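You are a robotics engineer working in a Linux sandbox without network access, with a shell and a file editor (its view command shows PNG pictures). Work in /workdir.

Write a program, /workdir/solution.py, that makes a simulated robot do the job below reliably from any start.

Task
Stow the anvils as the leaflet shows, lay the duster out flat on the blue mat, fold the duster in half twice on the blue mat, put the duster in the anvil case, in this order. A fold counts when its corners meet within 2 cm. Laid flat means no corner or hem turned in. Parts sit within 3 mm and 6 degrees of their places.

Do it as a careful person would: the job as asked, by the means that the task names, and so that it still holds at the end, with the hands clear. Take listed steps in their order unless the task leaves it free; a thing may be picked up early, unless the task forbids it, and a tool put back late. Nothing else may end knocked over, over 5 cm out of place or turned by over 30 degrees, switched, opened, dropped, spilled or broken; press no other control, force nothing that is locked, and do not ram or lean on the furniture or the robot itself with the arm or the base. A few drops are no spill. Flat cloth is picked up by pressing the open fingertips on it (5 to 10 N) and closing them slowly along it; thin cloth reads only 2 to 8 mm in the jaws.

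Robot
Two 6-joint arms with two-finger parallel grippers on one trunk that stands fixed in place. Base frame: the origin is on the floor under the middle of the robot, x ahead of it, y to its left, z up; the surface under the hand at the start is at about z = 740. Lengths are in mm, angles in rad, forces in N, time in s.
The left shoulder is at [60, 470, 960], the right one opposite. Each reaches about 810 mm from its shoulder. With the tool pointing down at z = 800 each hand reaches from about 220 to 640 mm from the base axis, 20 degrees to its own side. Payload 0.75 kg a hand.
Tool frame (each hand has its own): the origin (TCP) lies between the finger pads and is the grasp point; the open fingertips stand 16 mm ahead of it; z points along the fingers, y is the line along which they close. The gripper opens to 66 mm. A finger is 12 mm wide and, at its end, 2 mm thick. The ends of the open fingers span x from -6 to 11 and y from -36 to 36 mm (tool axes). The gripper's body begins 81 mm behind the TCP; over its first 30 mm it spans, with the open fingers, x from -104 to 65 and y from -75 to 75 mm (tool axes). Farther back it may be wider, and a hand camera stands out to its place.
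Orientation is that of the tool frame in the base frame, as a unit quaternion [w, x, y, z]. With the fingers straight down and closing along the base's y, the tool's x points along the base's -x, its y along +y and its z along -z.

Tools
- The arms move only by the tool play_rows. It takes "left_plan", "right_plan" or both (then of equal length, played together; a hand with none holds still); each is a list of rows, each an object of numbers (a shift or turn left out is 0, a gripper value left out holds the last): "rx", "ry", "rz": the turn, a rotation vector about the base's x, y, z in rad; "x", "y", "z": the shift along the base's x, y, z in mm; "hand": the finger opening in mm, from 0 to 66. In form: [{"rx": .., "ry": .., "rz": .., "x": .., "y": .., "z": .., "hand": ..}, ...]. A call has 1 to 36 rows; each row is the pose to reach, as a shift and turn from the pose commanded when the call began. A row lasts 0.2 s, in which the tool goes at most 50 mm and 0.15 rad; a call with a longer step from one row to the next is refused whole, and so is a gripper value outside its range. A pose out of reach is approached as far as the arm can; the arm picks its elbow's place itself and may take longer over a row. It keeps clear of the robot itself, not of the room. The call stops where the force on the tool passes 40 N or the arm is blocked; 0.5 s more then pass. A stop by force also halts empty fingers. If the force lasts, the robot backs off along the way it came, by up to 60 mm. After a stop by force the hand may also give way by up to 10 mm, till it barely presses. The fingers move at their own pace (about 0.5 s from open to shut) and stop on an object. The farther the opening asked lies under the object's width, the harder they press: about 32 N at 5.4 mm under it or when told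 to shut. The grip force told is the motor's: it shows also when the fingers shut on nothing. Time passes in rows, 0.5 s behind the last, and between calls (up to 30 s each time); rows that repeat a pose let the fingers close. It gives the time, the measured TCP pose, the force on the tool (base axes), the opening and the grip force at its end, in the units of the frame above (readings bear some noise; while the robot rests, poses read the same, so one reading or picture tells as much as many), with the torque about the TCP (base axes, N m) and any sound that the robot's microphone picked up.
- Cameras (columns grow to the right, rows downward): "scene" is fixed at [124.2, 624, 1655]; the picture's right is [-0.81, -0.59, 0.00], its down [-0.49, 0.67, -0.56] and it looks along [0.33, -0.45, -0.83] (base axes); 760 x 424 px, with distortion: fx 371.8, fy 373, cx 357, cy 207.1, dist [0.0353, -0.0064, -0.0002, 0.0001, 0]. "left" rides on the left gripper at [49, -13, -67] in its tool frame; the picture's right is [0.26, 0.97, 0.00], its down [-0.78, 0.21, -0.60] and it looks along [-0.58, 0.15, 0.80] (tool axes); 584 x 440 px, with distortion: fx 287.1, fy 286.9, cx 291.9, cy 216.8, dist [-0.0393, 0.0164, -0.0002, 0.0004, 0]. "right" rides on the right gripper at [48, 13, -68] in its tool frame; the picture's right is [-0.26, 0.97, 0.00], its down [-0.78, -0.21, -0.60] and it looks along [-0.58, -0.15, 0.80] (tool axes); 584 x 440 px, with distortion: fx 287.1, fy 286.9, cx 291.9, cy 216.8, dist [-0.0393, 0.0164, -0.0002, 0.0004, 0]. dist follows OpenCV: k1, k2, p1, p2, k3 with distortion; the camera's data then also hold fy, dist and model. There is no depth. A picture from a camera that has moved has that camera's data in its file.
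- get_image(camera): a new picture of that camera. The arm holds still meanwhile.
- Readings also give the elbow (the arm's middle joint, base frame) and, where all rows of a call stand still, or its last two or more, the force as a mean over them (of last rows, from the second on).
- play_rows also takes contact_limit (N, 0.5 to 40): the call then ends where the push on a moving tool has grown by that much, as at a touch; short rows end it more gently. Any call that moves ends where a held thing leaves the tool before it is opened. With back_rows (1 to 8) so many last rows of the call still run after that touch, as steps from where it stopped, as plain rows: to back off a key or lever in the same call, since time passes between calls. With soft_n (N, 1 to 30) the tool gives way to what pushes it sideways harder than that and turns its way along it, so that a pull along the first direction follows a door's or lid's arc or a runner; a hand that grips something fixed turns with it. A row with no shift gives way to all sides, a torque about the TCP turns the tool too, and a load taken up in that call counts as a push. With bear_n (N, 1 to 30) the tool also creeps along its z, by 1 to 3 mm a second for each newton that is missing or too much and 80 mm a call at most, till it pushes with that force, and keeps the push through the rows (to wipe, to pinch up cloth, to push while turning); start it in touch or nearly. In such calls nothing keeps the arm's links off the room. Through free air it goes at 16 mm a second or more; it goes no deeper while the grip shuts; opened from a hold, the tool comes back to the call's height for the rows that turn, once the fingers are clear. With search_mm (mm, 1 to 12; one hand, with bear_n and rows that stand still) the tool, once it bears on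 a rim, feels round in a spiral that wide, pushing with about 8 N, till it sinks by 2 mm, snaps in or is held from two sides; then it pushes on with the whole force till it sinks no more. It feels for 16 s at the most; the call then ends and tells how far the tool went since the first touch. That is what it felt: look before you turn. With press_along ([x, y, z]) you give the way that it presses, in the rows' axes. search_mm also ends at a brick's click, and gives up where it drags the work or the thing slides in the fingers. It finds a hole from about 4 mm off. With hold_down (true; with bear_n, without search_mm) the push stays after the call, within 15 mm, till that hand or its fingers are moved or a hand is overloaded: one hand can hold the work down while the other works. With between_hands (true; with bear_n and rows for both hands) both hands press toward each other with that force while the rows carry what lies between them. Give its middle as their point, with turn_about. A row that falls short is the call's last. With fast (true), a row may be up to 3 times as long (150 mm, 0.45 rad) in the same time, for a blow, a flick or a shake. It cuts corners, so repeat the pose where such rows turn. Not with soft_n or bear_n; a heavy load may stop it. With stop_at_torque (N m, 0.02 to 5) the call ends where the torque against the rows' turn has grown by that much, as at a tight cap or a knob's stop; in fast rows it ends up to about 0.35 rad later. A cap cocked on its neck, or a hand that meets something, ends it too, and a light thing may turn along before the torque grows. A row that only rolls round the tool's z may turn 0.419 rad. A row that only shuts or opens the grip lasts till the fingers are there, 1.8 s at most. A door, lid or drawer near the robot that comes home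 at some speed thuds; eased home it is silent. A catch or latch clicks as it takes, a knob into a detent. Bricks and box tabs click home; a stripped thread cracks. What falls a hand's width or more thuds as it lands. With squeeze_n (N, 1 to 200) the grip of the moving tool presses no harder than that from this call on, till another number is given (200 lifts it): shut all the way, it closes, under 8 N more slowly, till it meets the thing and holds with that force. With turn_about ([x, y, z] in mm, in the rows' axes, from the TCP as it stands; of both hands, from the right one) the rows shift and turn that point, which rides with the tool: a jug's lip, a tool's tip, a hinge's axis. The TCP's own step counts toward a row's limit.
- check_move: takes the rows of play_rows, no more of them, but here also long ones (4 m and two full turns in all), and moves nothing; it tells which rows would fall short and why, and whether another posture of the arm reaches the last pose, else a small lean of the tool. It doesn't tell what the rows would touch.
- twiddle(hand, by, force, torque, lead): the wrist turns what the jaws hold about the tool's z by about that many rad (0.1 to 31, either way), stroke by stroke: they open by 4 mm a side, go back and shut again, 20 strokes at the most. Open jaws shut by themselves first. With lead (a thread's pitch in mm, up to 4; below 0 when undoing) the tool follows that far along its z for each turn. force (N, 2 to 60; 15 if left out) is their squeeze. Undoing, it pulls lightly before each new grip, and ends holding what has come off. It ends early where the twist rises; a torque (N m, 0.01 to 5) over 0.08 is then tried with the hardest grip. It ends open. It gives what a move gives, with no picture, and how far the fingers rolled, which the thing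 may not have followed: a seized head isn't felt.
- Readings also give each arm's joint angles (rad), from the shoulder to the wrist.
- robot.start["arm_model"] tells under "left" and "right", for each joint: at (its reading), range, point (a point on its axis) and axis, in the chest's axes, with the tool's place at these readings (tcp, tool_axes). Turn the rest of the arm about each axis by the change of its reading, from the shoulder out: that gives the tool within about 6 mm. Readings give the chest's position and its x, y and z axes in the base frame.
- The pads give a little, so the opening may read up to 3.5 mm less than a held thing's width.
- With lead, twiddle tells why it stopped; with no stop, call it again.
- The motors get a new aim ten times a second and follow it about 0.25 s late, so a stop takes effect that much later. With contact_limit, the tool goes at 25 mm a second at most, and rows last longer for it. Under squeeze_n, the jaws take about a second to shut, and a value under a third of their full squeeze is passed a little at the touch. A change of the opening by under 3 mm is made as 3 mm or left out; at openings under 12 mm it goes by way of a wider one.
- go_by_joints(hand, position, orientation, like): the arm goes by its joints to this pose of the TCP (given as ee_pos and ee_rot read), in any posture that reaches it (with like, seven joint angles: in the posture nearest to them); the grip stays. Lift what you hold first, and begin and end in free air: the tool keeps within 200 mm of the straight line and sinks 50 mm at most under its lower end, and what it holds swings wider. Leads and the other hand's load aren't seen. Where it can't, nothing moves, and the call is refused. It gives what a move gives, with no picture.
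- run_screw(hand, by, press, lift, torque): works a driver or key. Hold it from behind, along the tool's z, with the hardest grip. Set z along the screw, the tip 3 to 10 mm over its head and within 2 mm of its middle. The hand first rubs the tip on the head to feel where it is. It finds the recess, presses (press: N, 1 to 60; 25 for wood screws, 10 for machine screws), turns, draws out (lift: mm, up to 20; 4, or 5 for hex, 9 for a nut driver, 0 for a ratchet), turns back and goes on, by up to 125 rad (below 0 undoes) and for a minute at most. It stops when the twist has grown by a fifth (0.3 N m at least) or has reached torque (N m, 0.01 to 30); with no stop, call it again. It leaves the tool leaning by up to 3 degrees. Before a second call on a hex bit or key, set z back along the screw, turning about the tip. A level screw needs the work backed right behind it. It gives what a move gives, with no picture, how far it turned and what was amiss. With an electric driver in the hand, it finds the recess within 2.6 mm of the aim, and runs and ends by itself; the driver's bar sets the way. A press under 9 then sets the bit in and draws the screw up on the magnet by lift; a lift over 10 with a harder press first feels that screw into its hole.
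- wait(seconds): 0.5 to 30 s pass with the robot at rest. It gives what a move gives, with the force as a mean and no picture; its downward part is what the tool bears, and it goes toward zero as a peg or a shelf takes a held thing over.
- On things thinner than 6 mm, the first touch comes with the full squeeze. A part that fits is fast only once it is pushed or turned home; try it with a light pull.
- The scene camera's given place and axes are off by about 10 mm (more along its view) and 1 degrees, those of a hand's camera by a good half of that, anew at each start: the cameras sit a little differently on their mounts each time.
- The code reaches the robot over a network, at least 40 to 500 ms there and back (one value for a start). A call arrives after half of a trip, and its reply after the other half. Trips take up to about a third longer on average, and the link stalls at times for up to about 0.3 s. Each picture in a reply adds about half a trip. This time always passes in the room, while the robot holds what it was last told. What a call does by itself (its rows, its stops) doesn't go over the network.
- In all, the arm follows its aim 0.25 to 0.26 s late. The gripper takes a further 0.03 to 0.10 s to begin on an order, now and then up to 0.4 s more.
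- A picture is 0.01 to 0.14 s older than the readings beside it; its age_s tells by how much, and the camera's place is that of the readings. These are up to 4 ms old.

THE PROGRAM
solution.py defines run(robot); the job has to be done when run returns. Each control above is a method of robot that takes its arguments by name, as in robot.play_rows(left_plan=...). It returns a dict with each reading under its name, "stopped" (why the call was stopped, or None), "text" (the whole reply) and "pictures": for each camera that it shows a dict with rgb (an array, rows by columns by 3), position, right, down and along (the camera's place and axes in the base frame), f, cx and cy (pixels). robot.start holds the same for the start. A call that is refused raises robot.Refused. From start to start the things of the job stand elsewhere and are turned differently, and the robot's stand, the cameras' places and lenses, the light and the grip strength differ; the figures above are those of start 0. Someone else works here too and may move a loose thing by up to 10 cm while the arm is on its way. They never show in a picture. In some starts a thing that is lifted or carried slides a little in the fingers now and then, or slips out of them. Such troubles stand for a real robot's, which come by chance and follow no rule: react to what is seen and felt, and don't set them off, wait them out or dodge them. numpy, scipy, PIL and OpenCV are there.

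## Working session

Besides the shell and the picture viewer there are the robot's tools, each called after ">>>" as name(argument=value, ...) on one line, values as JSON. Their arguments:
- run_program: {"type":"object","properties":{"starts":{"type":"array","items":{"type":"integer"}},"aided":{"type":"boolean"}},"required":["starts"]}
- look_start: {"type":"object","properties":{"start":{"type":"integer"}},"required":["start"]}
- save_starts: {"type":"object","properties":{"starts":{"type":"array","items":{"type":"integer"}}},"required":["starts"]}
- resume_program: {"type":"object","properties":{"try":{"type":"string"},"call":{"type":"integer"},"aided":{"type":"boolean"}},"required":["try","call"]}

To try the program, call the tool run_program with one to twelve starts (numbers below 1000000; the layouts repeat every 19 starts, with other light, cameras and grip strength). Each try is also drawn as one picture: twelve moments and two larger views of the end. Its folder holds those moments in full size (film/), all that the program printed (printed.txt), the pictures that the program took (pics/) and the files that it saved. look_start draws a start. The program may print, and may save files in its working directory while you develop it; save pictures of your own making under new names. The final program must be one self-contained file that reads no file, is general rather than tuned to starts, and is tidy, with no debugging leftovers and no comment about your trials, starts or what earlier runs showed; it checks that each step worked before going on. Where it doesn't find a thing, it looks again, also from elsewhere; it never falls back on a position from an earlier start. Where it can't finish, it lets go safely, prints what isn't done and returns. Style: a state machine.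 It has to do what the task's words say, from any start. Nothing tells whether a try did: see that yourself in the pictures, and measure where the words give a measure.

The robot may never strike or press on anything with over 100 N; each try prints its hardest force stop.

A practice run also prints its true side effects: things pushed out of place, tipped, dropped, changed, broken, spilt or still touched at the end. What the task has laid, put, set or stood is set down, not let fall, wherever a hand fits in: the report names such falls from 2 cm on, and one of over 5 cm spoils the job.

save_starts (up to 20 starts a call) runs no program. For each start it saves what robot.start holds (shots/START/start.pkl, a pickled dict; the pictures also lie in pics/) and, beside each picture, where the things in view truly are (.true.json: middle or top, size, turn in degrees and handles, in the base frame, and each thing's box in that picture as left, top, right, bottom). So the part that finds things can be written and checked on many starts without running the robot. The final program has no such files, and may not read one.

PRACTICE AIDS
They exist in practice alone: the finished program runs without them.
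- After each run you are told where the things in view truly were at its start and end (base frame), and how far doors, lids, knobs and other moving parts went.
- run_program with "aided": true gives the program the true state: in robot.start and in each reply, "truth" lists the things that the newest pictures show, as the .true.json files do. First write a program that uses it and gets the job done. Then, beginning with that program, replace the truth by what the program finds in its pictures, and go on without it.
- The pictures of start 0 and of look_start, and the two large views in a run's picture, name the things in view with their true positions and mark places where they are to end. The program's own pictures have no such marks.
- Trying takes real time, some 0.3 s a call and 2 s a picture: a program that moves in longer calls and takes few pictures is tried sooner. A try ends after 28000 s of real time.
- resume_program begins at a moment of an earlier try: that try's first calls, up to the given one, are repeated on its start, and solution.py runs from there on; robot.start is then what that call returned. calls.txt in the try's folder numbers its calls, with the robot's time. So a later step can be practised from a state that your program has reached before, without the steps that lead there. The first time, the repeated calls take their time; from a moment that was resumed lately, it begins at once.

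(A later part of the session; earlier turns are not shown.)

View /workdir/tmp/ov0.png

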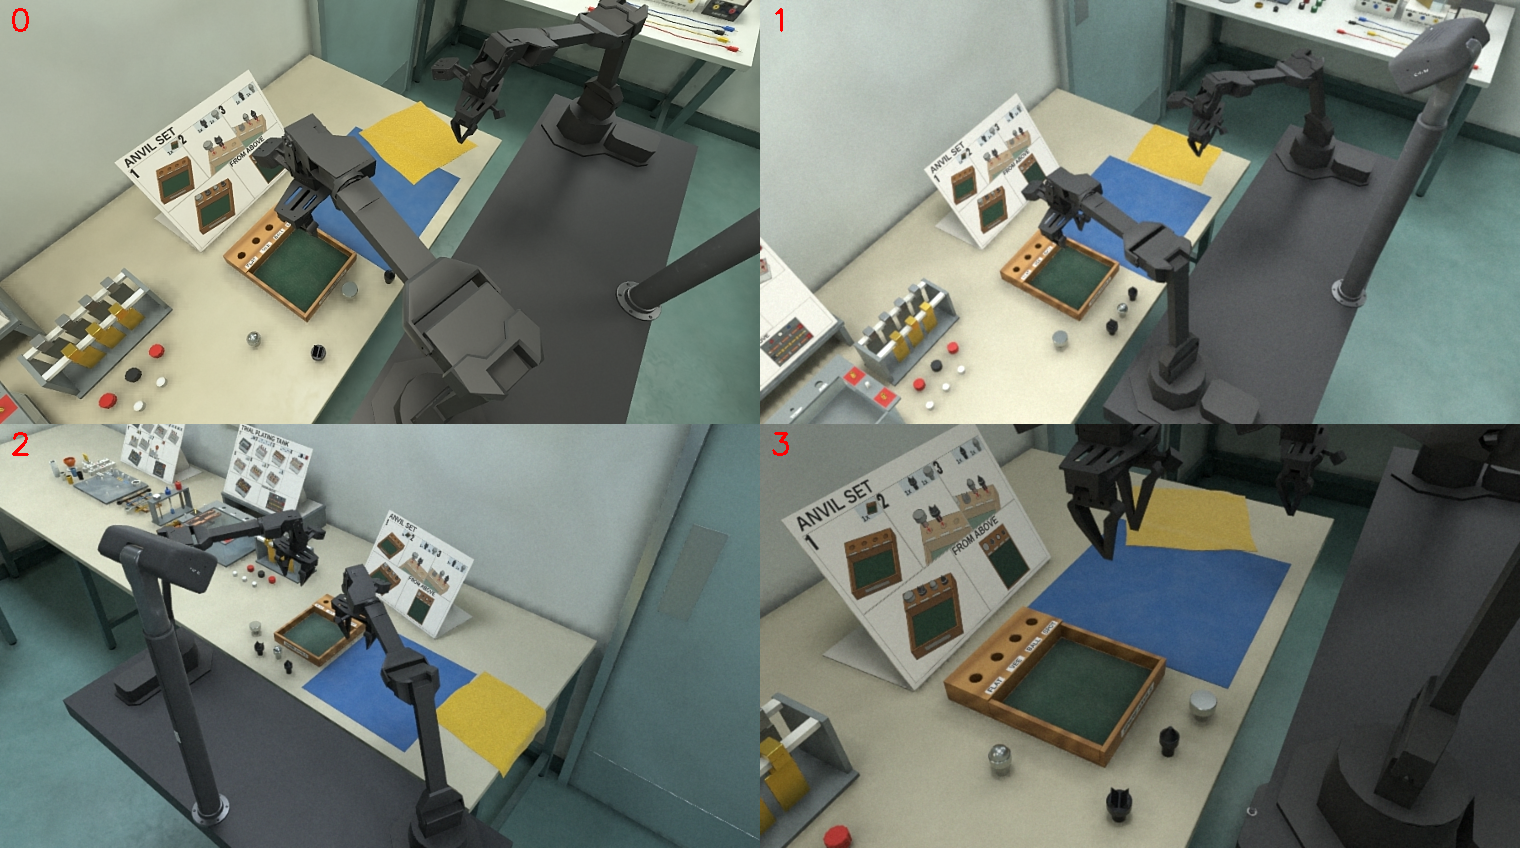

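View /workdir/tmp/ov4.png

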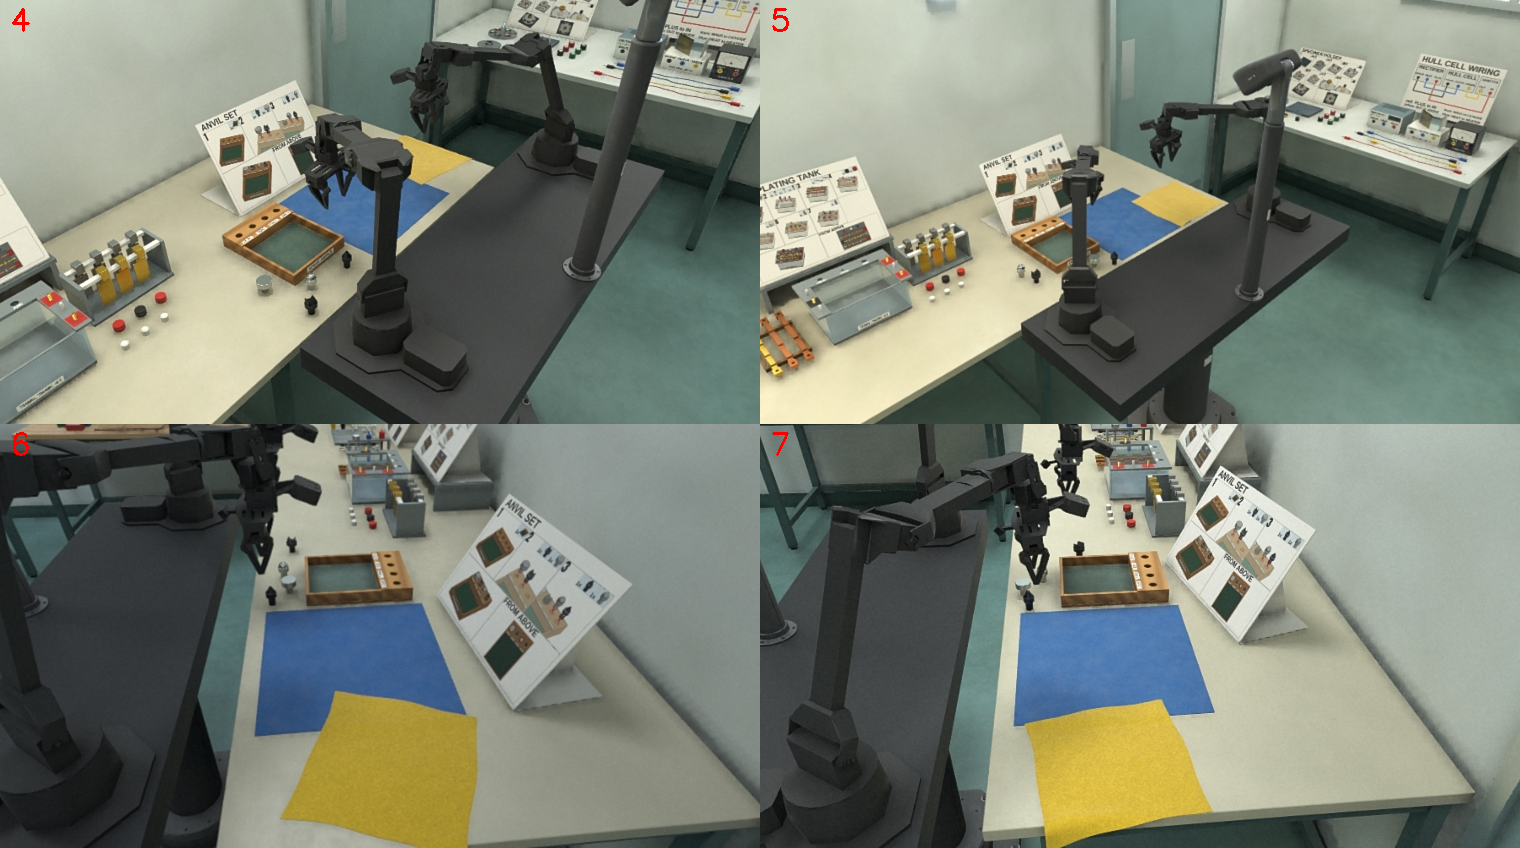

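View /workdir/tmp/ov8.png

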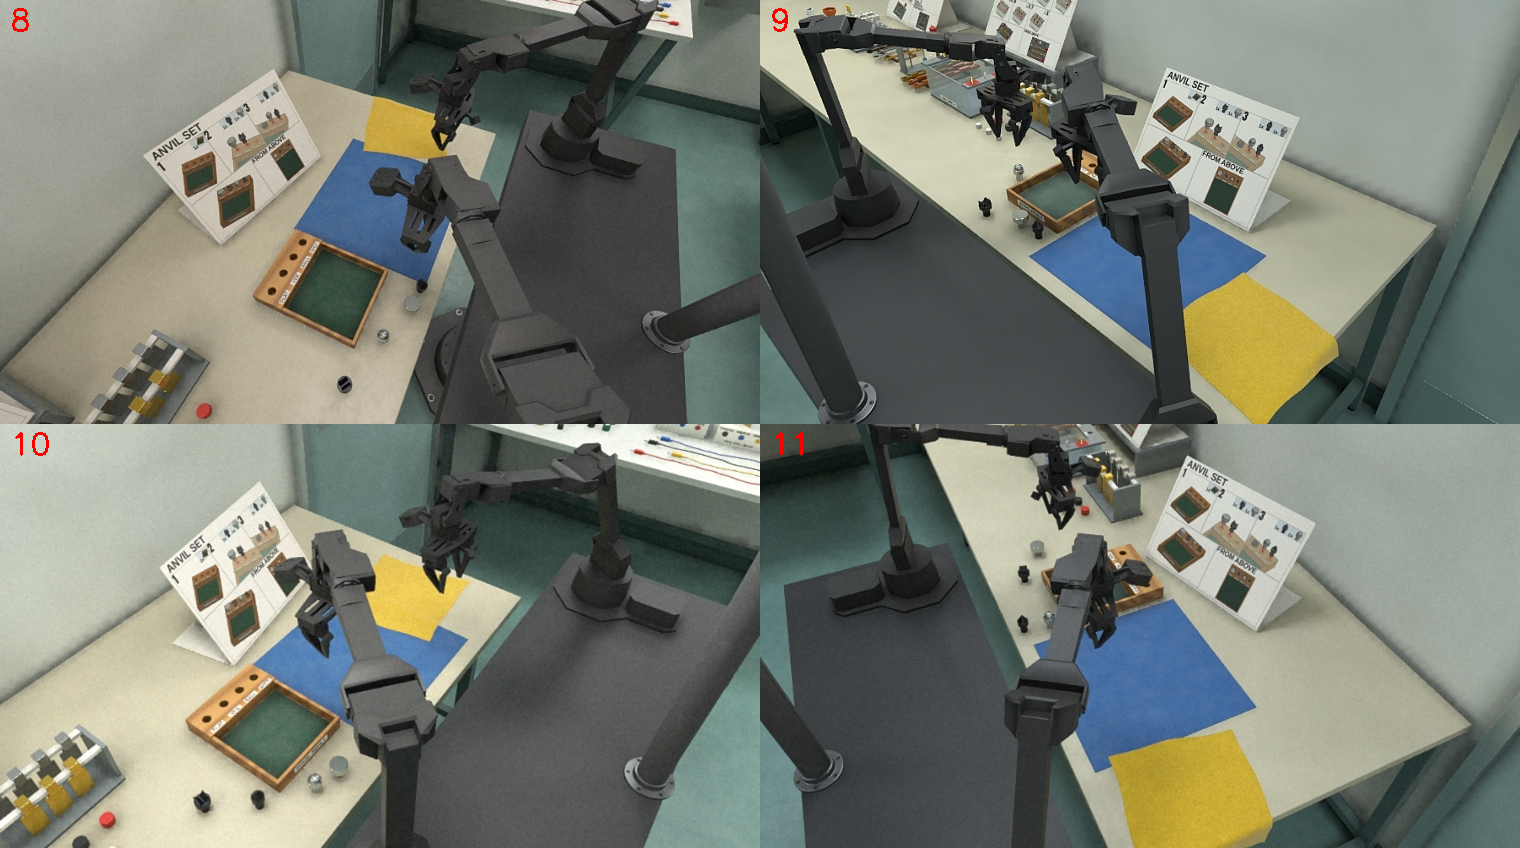

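View /workdir/tmp/ov12.png

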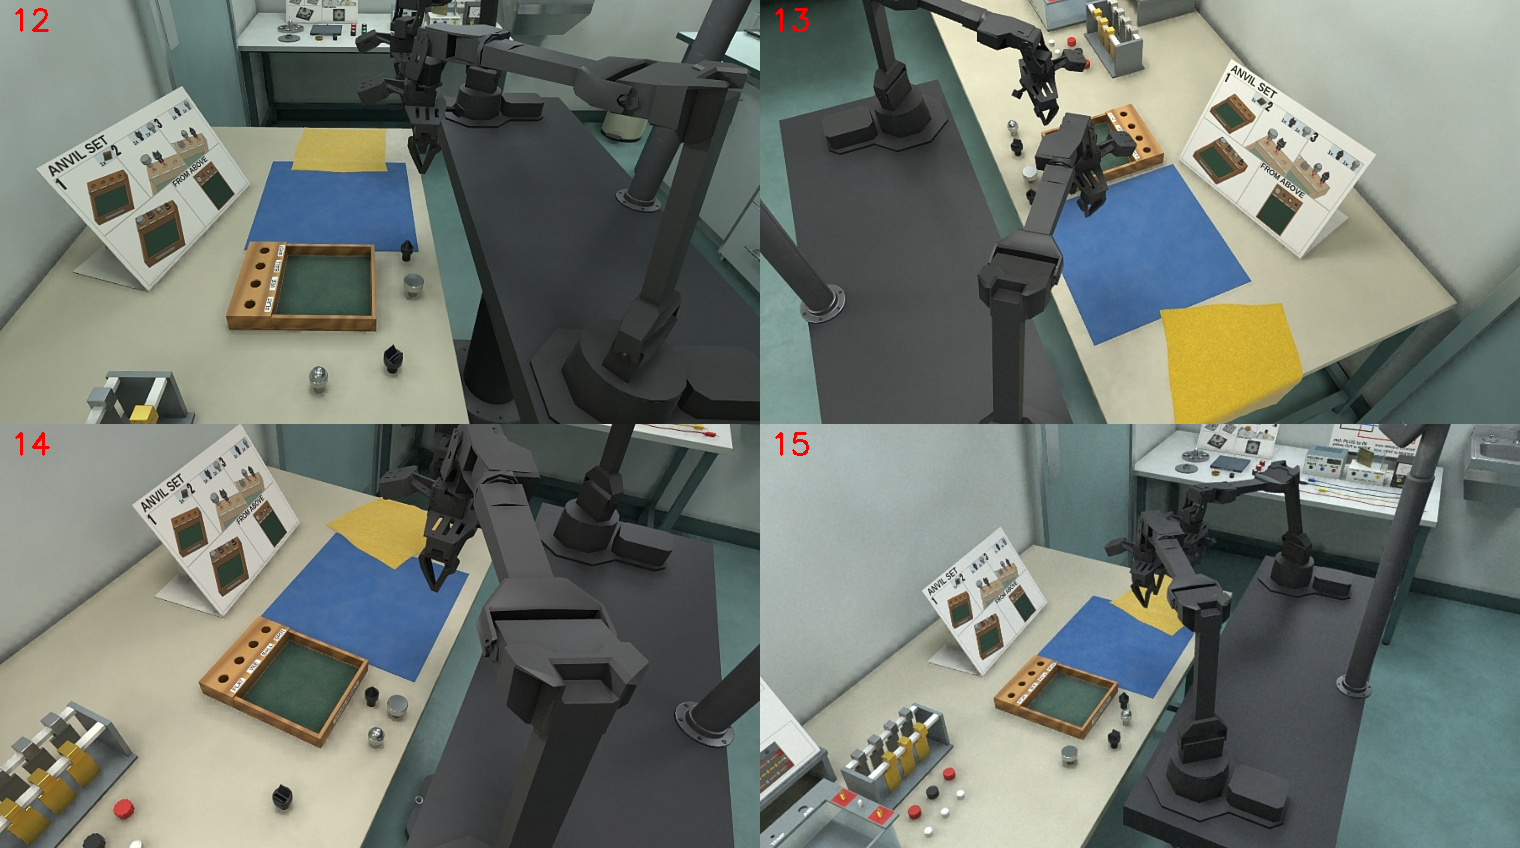

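View /workdir/tmp/ov16.png

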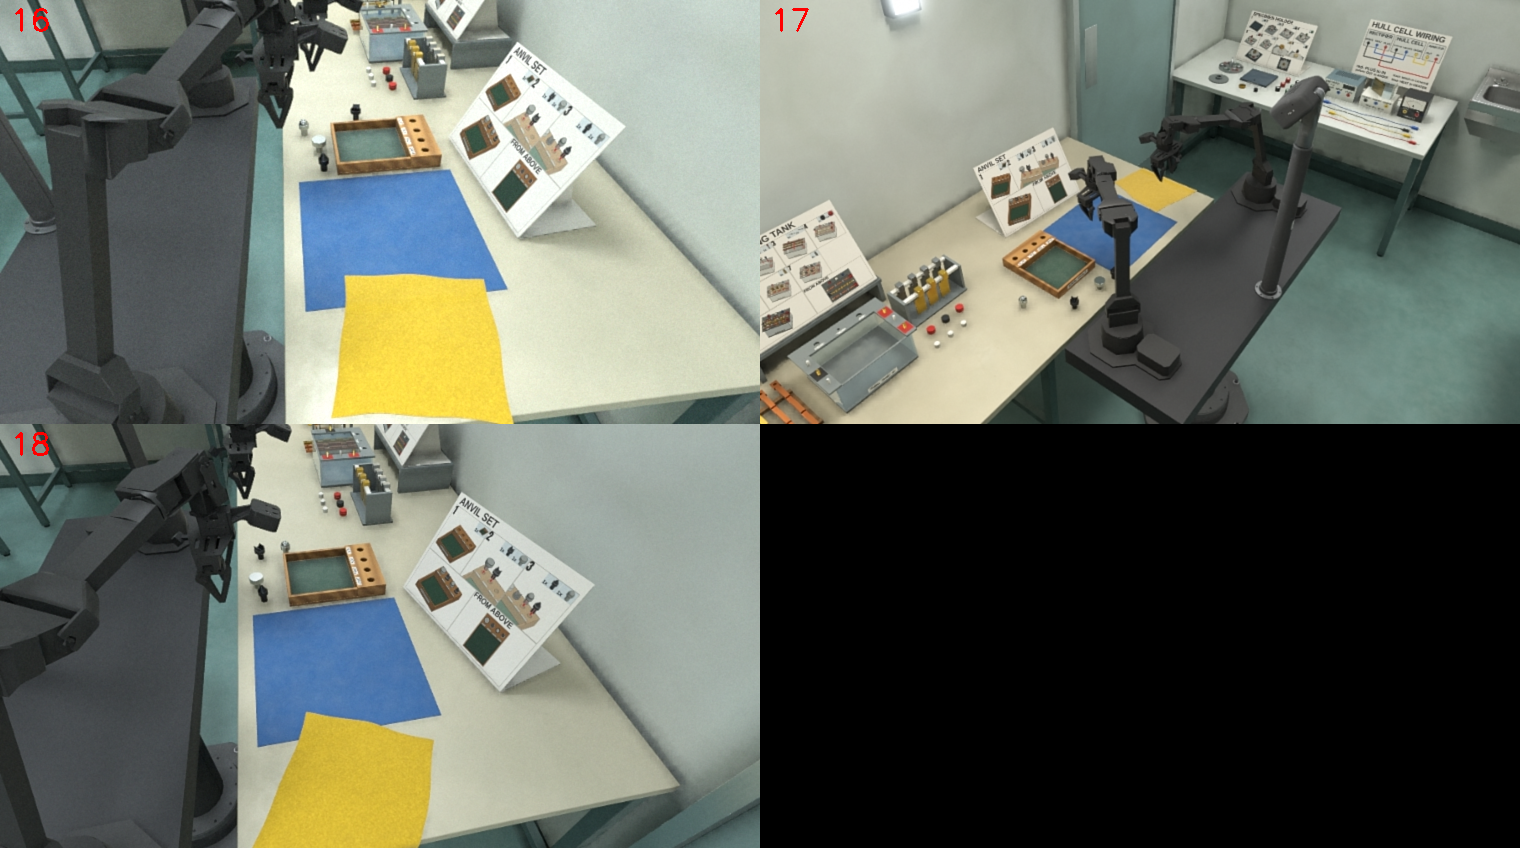

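```bash
cd /workdir; mkdir -p dev; cat > dev/base0.py <<'E'
import numpy as np, cv2, pickle, time
from scipy.spatial.transform import Rotation as Rot

LOG=[]
def qR(q): return Rot.from_quat([q[1],q[2],q[3],q[0]]).as_matrix()
DOWN=np.diag([-1.,1.,-1.])
def toolR(yaw,tilt,roll=0.):
    return Rot.from_euler('z',yaw,degrees=True).as_matrix()@Rot.from_euler('y',-tilt,degrees=True).as_matrix()@DOWN@Rot.from_euler('z',roll,degrees=True).as_matrix()
class Bot:
    def __init__(s,robot):
        s.r=robot; s.last=robot.start
        s.cmd={h:(np.array(s.last[h+'_ee_pos']),qR(s.last[h+'_ee_rot'])) for h in('left','right')}
        s.rec('start',robot.start)
    def rec(s,tag,r):
        LOG.append((tag,dict(r),{h:(p.copy(),R.copy()) for h,(p,R) in s.cmd.items()}))
    def save(s): pickle.dump(LOG,open('log.pkl','wb'))
    def pose(s,h): return np.array(s.last[h+'_ee_pos']),qR(s.last[h+'_ee_rot'])
    def move(s,h,p=None,R=None,hand=None,step=40,hold=1,tag='',**kw):
        p0,R0=s.cmd[h]
        p=p0 if p is None else np.array(p,float); R=R0 if R is None else R
        rv=Rot.from_matrix(R@R0.T).as_rotvec()
        n=max(1,int(np.ceil(np.linalg.norm(p-p0)/step)),int(np.ceil(np.linalg.norm(rv)/0.13)))
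        rows=[]
        for i in list(range(1,n+1))+[n]*hold:
            d=(p-p0)*i/n; w=rv*i/n
            row=dict(x=float(d[0]),y=float(d[1]),z=float(d[2]),rx=float(w[0]),ry=float(w[1]),rz=float(w[2]))
            if hand is not None: row['hand']=hand
            rows.append(row)
        t=time.time()
        r=s.r.play_rows(**{h+'_plan':rows},**kw)
        s.last=r; s.cmd[h]=(p,R)
        pm,Rm=s.pose(h)
        print(tag,h,'cmd',p.round(1),'err',(pm-p).round(1),np.degrees(Rot.from_matrix(Rm@R.T).as_rotvec()).round(1),'F',r[h+'_force'],'gap',r[h+'_finger_gap'],'stop',r['stopped'],'clock',r['clock'],'pics',list(r.get('pictures',{})),'%.1f'%(time.time()-t))
        s.rec('move'+tag,r)
        return r
    def pic(s,c,tag=''):
        r=s.r.get_image(camera=c); s.rec('pic'+tag,r); return r
E
cat > dev/e1.py <<'E'
def run(robot):
    b=Bot(robot)
    print([a for a in dir(robot) if not a.startswith('_')])
    try:
        r=b.move('left',[560,250,960],toolR(-20,20)); print(r['text'],r.keys())
        r=b.pic('left'); print(r['text'],r.keys())
        b.move('left',[640,170,860],toolR(-15,45)); b.pic('left')
        b.move('left',[660,300,860],toolR(-15,45)); b.pic('left')
        b.move('left',[690,220,970],toolR(-15,45)); b.pic('left'); b.pic('scene')
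        b.move('left',[600,345,900],toolR(-15,10)); b.pic('left')
        b.move('left',[630,345,830],toolR(-15,25)); b.pic('left')
        b.move('left',[450,345,950],toolR(-15,-10)); b.pic('left')
        for x,y in [(454,553),(315,492),(343,333),(284,243)]:
            b.move('left',[x,y,880],toolR(-15,0)); b.pic('left')
            b.move('left',[x,y,835],toolR(-15,0)); b.pic('left')
            b.move('left',[x,y,880],toolR(-15,0))
        b.move('left',[410,553,880],toolR(0,25)); b.pic('left')
        b.move('left',[410,553,800],toolR(0,25)); b.pic('left'); b.pic('scene')
        b.move('left',[410,553,900],toolR(0,25))
    finally: b.save()
E
cat dev/base0.py dev/e1.py > solution.py
```

```text
(no output)
```

>>> run_program(starts=[0], aided=true)

```text
start 0: the program ran to its end; ended at 36 s after 41 calls; force stops 0; side effects: none; picture: runs/002_start0/film.png
truly, at the start (base frame, mm): flat anvil middle [343.0, 333.0, 760.0], turned -102.0 degrees; vee anvil middle [315.0, 492.0, 763.0], turned 25.0 degrees; ball anvil middle [454.0, 553.0, 765.0], turned -93.0 degrees; spot anvil middle [284.0, 243.0, 767.0], turned -85.0 degrees; duster middle [484.0, -240.0, 741.0], its own corners [[300.0, -336.0, 741.0], [569.0, -420.0, 742.0], [658.0, -151.0, 743.0], [390.0, -67.0, 743.0]], 100% lying open; blue mat top [485.0, 25.0, 742.0], turned -90.0 degrees; anvil case top [488.0, 345.0, 748.0], turned -90.0 degrees; anvil case middle [525.0, 345.0, 760.0], turned -90.0 degrees
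truly, at the end (base frame, mm): flat anvil middle [343.0, 333.0, 760.0], turned -102.0 degrees; ball anvil middle [360.0, 535.0, 765.0], turned -93.0 degrees; spot anvil middle [284.0, 243.0, 767.0], turned -85.0 degrees; duster middle [484.0, -240.0, 741.0], its own corners [[300.0, -336.0, 741.0], [569.0, -420.0, 742.0], [658.0, -151.0, 743.0], [390.0, -67.0, 743.0]], 100% lying open; blue mat top [485.0, 25.0, 742.0], turned -90.0 degrees; anvil case top [488.0, 345.0, 748.0], turned -90.0 degrees; end cap middle [560.0, 730.0, 749.0], turned 90.0 degrees; anvil case middle [525.0, 345.0, 760.0], turned -90.0 degrees; red terminal nut middle [620.0, 695.0, 751.0], turned 90.0 degrees; end cap middle [560.0, 785.0, 749.0], turned 90.0 degrees; black terminal nut middle [620.0, 755.0, 751.0], turned 90.0 degrees; brass test panel middle [697.0, 680.0, 810.0], turned -90.0 degrees; brass test panel middle [697.0, 730.0, 810.0], turned -90.0 degrees; brass test panel middle [697.0, 780.0, 810.0], turned -90.0 degrees; nickel anode middle [763.0, 655.0, 810.0], turned -90.0 degrees; electrode stand middle [730.0, 730.0, 797.0], turned -90.0 degrees
0. 860.] err [ -3.1   2.3 -21.2] [ 0.2  1.5 -0. ] F [12.8, -3.8, -5.4] gap 65.9 stop None clock 5.6 pics [] 0.9
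 left cmd [690. 220. 970.] err [-4.2 -0.8 -7.1] [ 0.1  0.2 -0.5] F [-13.6, 6.6, -0.8] gap 65.9 stop None clock 7.3 pics [] 1.0
 left cmd [600. 345. 900.] err [ -0.9   1.4 -11.6] [-0.2  0.7  0.1] F [9.2, -1.0, -1.4] gap 65.9 stop None clock 9.4 pics [] 1.5
 left cmd [630. 345. 830.] err [-1.7 -0.4  1. ] [-0.4 -0.1 -0.4] F [1.2, -1.4, 2.8] gap 65.9 stop None clock 10.9 pics [] 1.3
 left cmd [450. 345. 950.] err [ 0.9  1.6 -7.7] [0.  0.5 0.1] F [10.5, -3.0, -1.4] gap 65.9 stop None clock 13.1 pics [] 1.7
 left cmd [454. 553. 880.] err [-1.2  1.1  4.4] [-0.5 -0.2  0.3] F [0.4, 0.6, 3.6] gap 65.9 stop None clock 15.2 pics [] 1.4
 left cmd [454. 553. 835.] err [-1.1  1.2  4.3] [-0.5 -0.2  0.2] F [2.4, 0.6, 3.7] gap 65.9 stop None clock 16.6 pics [] 1.2
 left cmd [454. 553. 880.] err [-7.  -0.3 -8.9] [-0.9  1.6  0.1] F [0.3, 1.2, -5.0] gap 65.9 stop None clock 17.9 pics [] 1.4
 left cmd [315. 492. 880.] err [-1.1  1.9 -0.1] [-0.6  0.4 -0.1] F [9.2, 1.2, -2.1] gap 65.9 stop None clock 19.5 pics [] 1.7
 left cmd [315. 492. 835.] err [-0.8  0.9  3.9] [-0.4 -0.4  0.1] F [1.9, 0.5, 3.5] gap 65.9 stop None clock 20.8 pics [] 0.7
 left cmd [315. 492. 880.] err [-5.9 -0.9 -2.2] [-0.7  0.9  0.1] F [1.7, 0.3, -6.8] gap 65.9 stop None clock 22.2 pics [] 0.7
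 left cmd [343. 333. 880.] err [-4.8  2.1  1.6] [-0.3  0.   0.1] F [-7.2, 2.9, -1.2] gap 65.9 stop None clock 24.0 pics [] 0.9
 left cmd [343. 333. 835.] err [-0.2  0.   4.8] [-0.4 -0.4  0.2] F [1.8, -1.0, 4.1] gap 65.9 stop None clock 25.3 pics [] 0.6
 left cmd [343. 333. 880.] err [-4.6  1.9 -3.3] [0.1 1.1 0.2] F [1.6, -0.3, -5.8] gap 65.9 stop None clock 26.6 pics [] 0.6
 left cmd [284. 243. 880.] err [-6.2  3.5  0.3] [0.3 0.2 0.1] F [-3.7, 3.7, 0.8] gap 65.9 stop None clock 28.0 pics [] 0.6
 left cmd [284. 243. 835.] err [-1.2  0.   7.4] [-0.4 -0.3  0.2] F [1.0, -1.0, 4.4] gap 65.9 stop None clock 29.3 pics [] 0.6
 left cmd [284. 243. 880.] err [-5.1  3.8 -3.7] [0.7 0.7 0.1] F [0.1, 0.1, -5.5] gap 65.9 stop None clock 30.6 pics [] 0.6
 left cmd [410. 553. 880.] err [-3.8 -1.1  0.2] [-0.7  0.4 -0.1] F [-6.8, -3.2, 1.4] gap 65.9 stop None clock 33.2 pics [] 2.0
 left cmd [410. 553. 800.] err [ 1.4 -0.6  4. ] [-0.4 -1.  -0.3] F [1.2, 1.7, 3.5] gap 65.9 stop None clock 34.6 pics [] 0.7
 left cmd [410. 553. 900.] err [-5.  -3.1 -7.3] [-1.   0.9 -0.6] F [1.0, -0.8, -6.8] gap 65.9 stop None clock 36.2 pics [] 0.7
```

```bash
cd /workdir; ls runs/002_start0 runs/002_start0/pics runs/002_start0/film | head -100 | tr '\n' ' '; head -c 4000 runs/002_start0/printed.txt; head -20 runs/002_start0/calls.txt
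cat > dev/util.py <<'E'
import pickle,cv2,numpy as np,glob,json,sys
def load(run): return pickle.load(open(glob.glob(f'/workdir/runs/{run}*/log.pkl')[0],'rb'))
def pics(log,cam=None):
    out=[]
    for tag,r,cmd in log:
        for c,p in r.get('pictures',{}).items():
            if cam in(None,c): out.append((tag,c,p,r))
    return out
def sheet(ims,name,cols=3,labels=None,scale=1):
    ims=[cv2.resize(np.ascontiguousarray(i),None,fx=scale,fy=scale,interpolation=cv2.INTER_CUBIC if scale>1 else cv2.INTER_AREA) for i in ims]
    h=max(i.shape[0] for i in ims); w=max(i.shape[1] for i in ims)
    rows=(len(ims)+cols-1)//cols
    S=np.zeros((rows*h,cols*w,3),np.uint8)
    for k,i in enumerate(ims):
        if i.ndim==2: i=np.dstack([i]*3)
        y,x=k//cols*h,k%cols*w
        S[y:y+i.shape[0],x:x+i.shape[1]]=i[:,:,::-1]
        cv2.putText(S,str(labels[k] if labels else k),(x+5,y+18),0,0.55,(255,0,255),2)
    cv2.imwrite(name,S)
E
python3 -c "
import sys; sys.path.insert(0,'dev')
from util import *
L=load('002'); P=pics(L,'left')
sheet([p[2]['rgb'] for p in P[2:8]],'tmp/a.png',3)
sheet([p[2]['rgb'] for p in P[8:]],'tmp/b.png',4,scale=0.8)
"
```

```text
runs/002_start0: calls.txt film film.png log.pkl pics printed.txt solution.py  runs/002_start0/film: 00_0s.png 01_6s.png 02_6s.png 03_8s.png 04_13s.png 05_20s.png 06_20s.png 07_25s.png 08_31s.png 09_35s.png 10_35s.png 11_36s.png  runs/002_start0/pics: 000_left.json 000_left.png 000_right.json 000_right.png 000_scene.json 000_scene.png 002_left.json 002_left.png 004_left.json 004_left.png 007_left.json 007_left.png 009_left.json 009_left.png 010_scene.json 010_scene.png 012_left.json 012_left.png 014_left.json 014_left.png 017_left.json 017_left.png 019_left.json 019_left.png 021_left.json 021_left.png 025_left.json 025_left.png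 027_left.json 027_left.png 030_left.json 030_left.png 033_left.json 033_left.png 036_left.json 036_left.png 038_left.json 038_left.png 042_left.json 042_left.png 044_left.json 044_left.png 045_scene.json 045_scene.png ['Refused', 'start']
 left cmd [560. 250. 960.] err [-2.5  2.6 -5.4] [0.1 0.6 0.3] F [-9.7, 4.5, -0.1] gap 65.9 stop None clock 2.2 pics [] 1.7
clock: 2.2
left_ee_pos: [557.5, 252.6, 954.6]
left_ee_rot: [0.166, 0.168, 0.971, -0.03]
left_force: [-9.7, 4.5, -0.1]
left_moment: [0.08, 0.23, 0.04]
left_finger_gap: 65.9
left_grasp_force: 0.0
left_joint angles: [0.421, 0.447, 0.0, 1.332, -0.024, 1.026, 0.086]
left_elbow: [227.0, 395.0, 1205.1]
right_ee_pos: [283.9, -48.7, 1052.7]
right_ee_rot: [-0.004, -0.002, 1.0, -0.007]
right_force: [-2.5, -5.2, -3.2]
right_moment: [0.19, -0.12, -0.04]
right_finger_gap: 65.9
right_grasp_force: 0.0
right_joint angles: [1.082, 0.452, 0.0, 0.958, 0.002, 1.749, 1.077]
right_elbow: [147.3, -306.9, 1204.0]
left joints allow a turn about the tool's z of: [3.142, -2.967]
chest position: [-0.0, 0.0, 959.9]
chest axes: [[1.0, 0.0, 0.0], [0.0, 1.0, 0.0], [0.0, 0.0, 1.0]] dict_keys(['stopped', 'text', 'clock', 'left_ee_pos', 'left_ee_rot', 'left_force', 'left_moment', 'left_finger_gap', 'left_grasp_force', 'left_joint angles', 'left_elbow', 'right_ee_pos', 'right_ee_rot', 'right_force', 'right_moment', 'right_finger_gap', 'right_grasp_force', 'right_joint angles', 'right_elbow', "left joints allow a turn about the tool's z of", 'chest position', 'chest axes', 'truth', 'pictures'])
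taken dict_keys(['stopped', 'text', 'taken', 'truth', 'pictures'])
 left cmd [640. 170. 860.] err [-5.7  0.8 -4.9] [ 0.3  0.5 -0.2] F [-6.4, 4.8, 3.9] gap 65.9 stop None clock 3.9 pics [] 1.4
 left cmd [660. 300. 860.] err [ -3.1   2.3 -21.2] [ 0.2  1.5 -0. ] F [12.8, -3.8, -5.4] gap 65.9 stop None clock 5.6 pics [] 0.9
 left cmd [690. 220. 970.] err [-4.2 -0.8 -7.1] [ 0.1  0.2 -0.5] F [-13.6, 6.6, -0.8] gap 65.9 stop None clock 7.3 pics [] 1.0
 left cmd [600. 345. 900.] err [ -0.9   1.4 -11.6] [-0.2  0.7  0.1] F [9.2, -1.0, -1.4] gap 65.9 stop None clock 9.4 pics [] 1.5
 left cmd [630. 345. 830.] err [-1.7 -0.4  1. ] [-0.4 -0.1 -0.4] F [1.2, -1.4, 2.8] gap 65.9 stop None clock 10.9 pics [] 1.3
 left cmd [450. 345. 950.] err [ 0.9  1.6 -7.7] [0.  0.5 0.1] F [10.5, -3.0, -1.4] gap 65.9 stop None clock 13.1 pics [] 1.7
 left cmd [454. 553. 880.] err [-1.2  1.1  4.4] [-0.5 -0.2  0.3] F [0.4, 0.6, 3.6] gap 65.9 stop None clock 15.2 pics [] 1.4
 left cmd [454. 553. 835.] err [-1.1  1.2  4.3] [-0.5 -0.2  0.2] F [2.4, 0.6, 3.7] gap 65.9 stop None clock 16.6 pics [] 1.2
 left cmd [454. 553. 880.] err [-7.  -0.3 -8.9] [-0.9  1.6  0.1] F [0.3, 1.2, -5.0] gap 65.9 stop None clock 17.9 pics [] 1.4
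 left cmd [315. 492. 880.] err [-1.1  1.9 -0.1] [-0.6  0.4 -0.1] F [9.2, 1.2, -2.1] gap 65.9 stop None clock 19.5 pics [] 1.7
 left cmd [315. 492. 835.] err [-0.8  0.9  3.9] [-0.4 -0.4  0.1] F [1.9, 0.5, 3.5] gap 65.9 stop None clock 20.8 pics [] 0.7
 left cmd [315. 492. 880.] err [-5.9 -0.9 -2.2] [-0.7  0.9  0.1] F [1.7, 0.3, -6.8] gap 65.9 stop None clock 22.2 pics [] 0.7
 left cmd [343. 333. 880.] err [-4.8  2.1  1.6] [-0.3  0.   0.1] F [-7.2, 2.9, -1.2] gap 65.9 stop None clock 24.0 pics [] 0.9
 left cmd [343. 333. 835.] err [-0.2  0.   4.8] [-0.4 -0.4  0.2] F [1.8, -1.0, 4.1] gap 65.9 stop None clock 25.3 pics [] 0.6
 left cmd [343. 333. 880.] err [-4.6  1.9 -3.3] [0.1 1.1 0.2] F [1.6, -0.3, -5.8] gap 65.9 stop None clock 26.6 pics [] 0.6
 left cmd [284. 243. 880.] err [-6.2  3.5  0.3] [0.3 0.2 0.1] F [-3.7, 3.7, 0.8] gap 65.9 stop None clock 28.0 pics [] 0.6
 left cmd [284. 243. 835.] err [-1.2  0.   7.4] [-0.4 -0.3  0.2] F [1.0, -1.0, 4.4] gap 65.9 stop None clock 29.3 pics [] 0.6
 left cmd [284. 243. 880.] err [-5.1  3.8 -3.7] [0.7 0.7 0.1] F [0.1, 0.1, -5.5] gap 65.9 stop None clock 30.6 pics [] 0.6
 left cmd [410. 553. 880.] err [-3.8 -1.1  0.2] [-0.7  0.4 -0.1] F [-6.8, -3.2, 1.4] gap 65.9 stop None clock 33.2 pics [] 2.0
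 left cmd [410. 553. 800.] err [ 1.4 -0.6  4. ] [-0.4 -1.  -0.3] F [1.2, 1.7, 3.5] gap 65.9 stop None clock 34.6 pics [] 0.7
 left cmd [410. 553. 900.] err [-5.  -3.1 -7.3] [-1.   0.9 -0.6] F [1.0, -0.8, -6.8] gap 65.9 sto1 2.2 s play_rows
2 2.3 s get_image
3 3.9 s play_rows
4 4.0 s get_image
5 5.6 s play_rows
6 5.7 s get_image
7 7.3 s play_rows
8 7.5 s get_image
9 7.6 s get_image
10 9.4 s play_rows
11 9.5 s get_image
12 10.9 s play_rows
13 11.0 s get_image
14 13.1 s play_rows
15 13.2 s get_image
16 15.2 s play_rows
17 15.3 s get_image
18 16.6 s play_rows
19 16.7 s get_image
20 17.9 s play_rows
```

View /workdir/tmp/a.png

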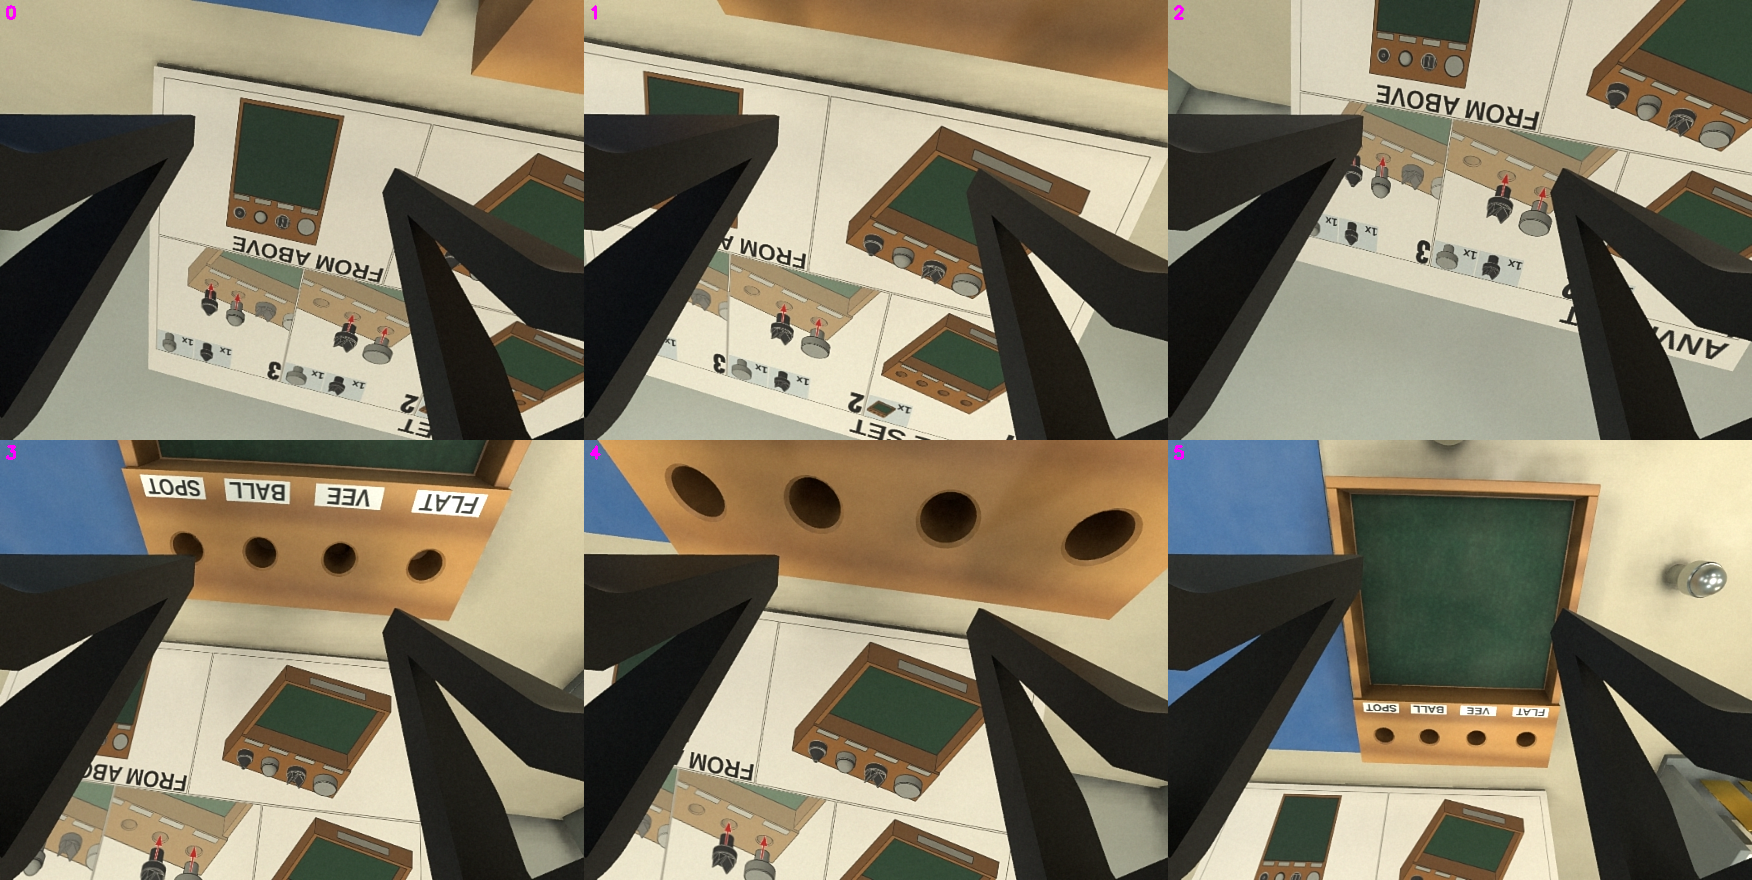

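View /workdir/tmp/b.png

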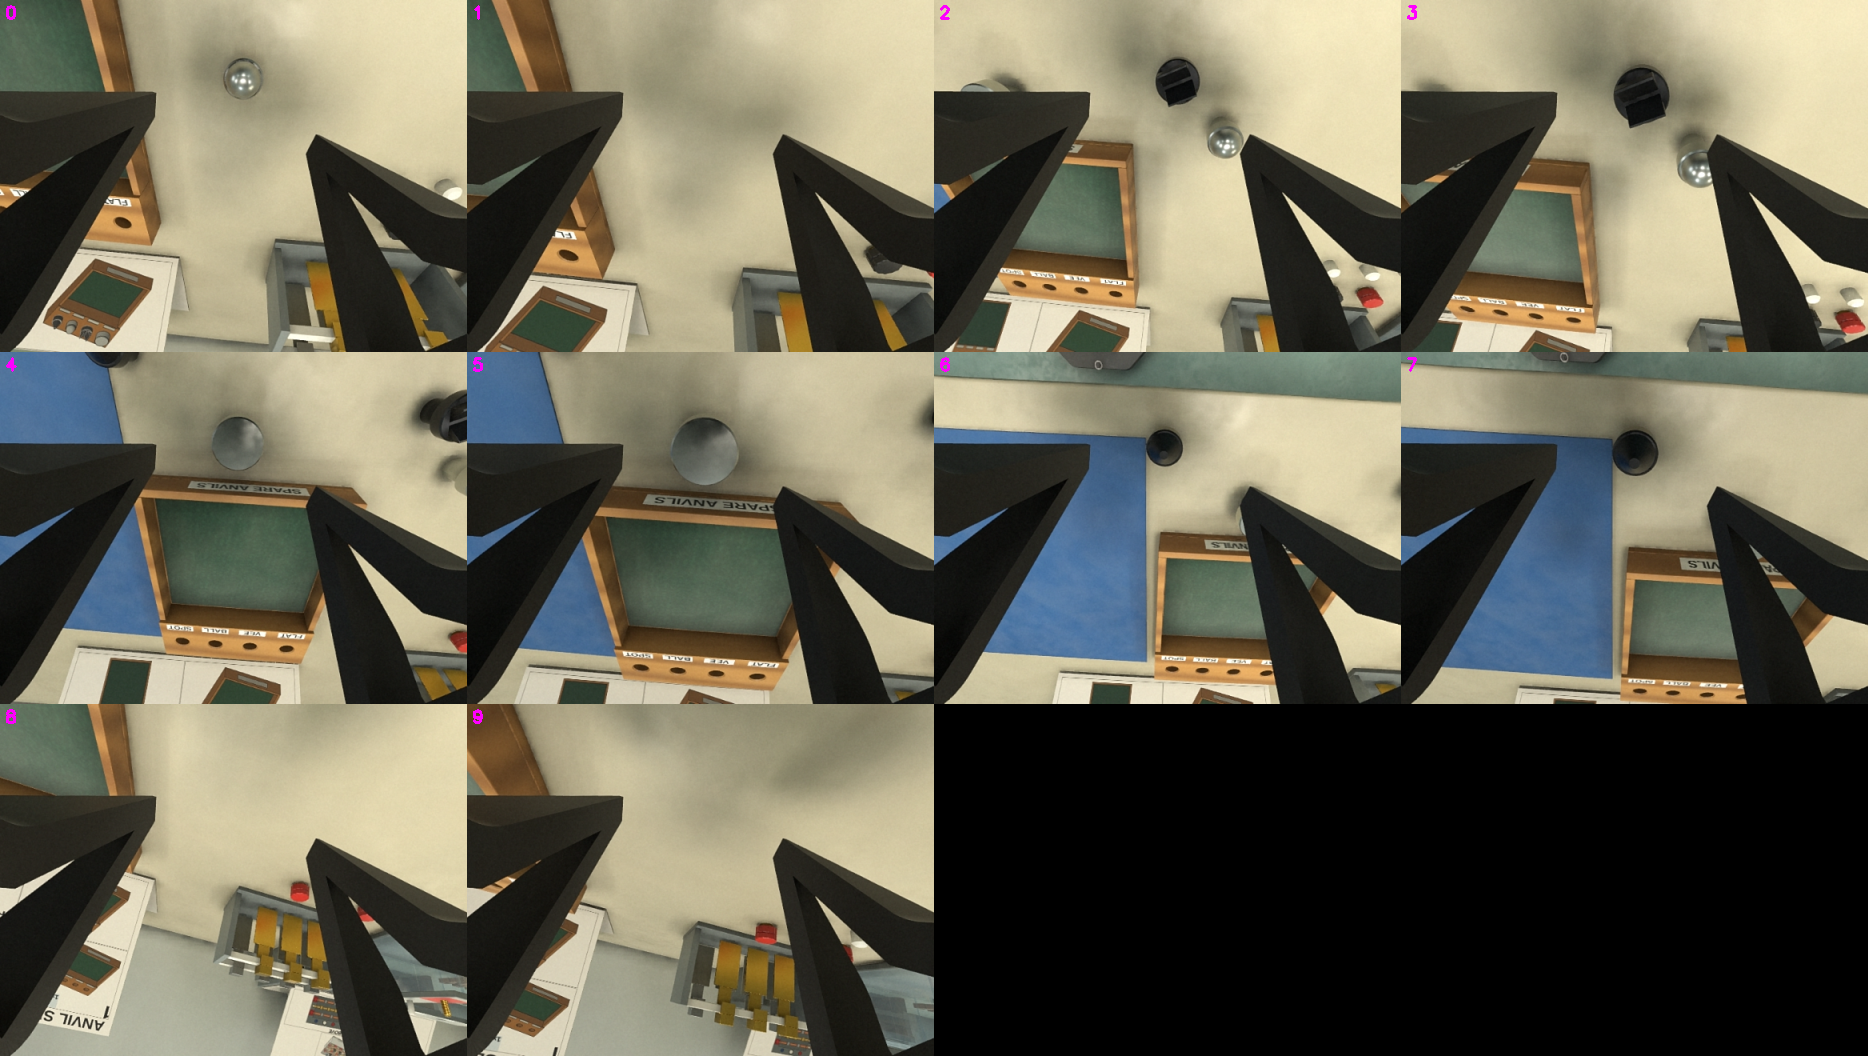

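```bash
cd /workdir; python3 -c "
import sys; sys.path.insert(0,'dev')
from util import *
L=load('002'); P=pics(L,'left')
a=P[4][2]['rgb']
sheet([a[0:120,180:340][::-1,::-1],a[50:170,420:580][::-1,::-1],a[130:250,260:420][::-1,::-1],P[2][2]['rgb'][260:380,150:310][::-1,::-1]],'tmp/a.png',2,scale=4.5)
"
```

```text
(no output)
```

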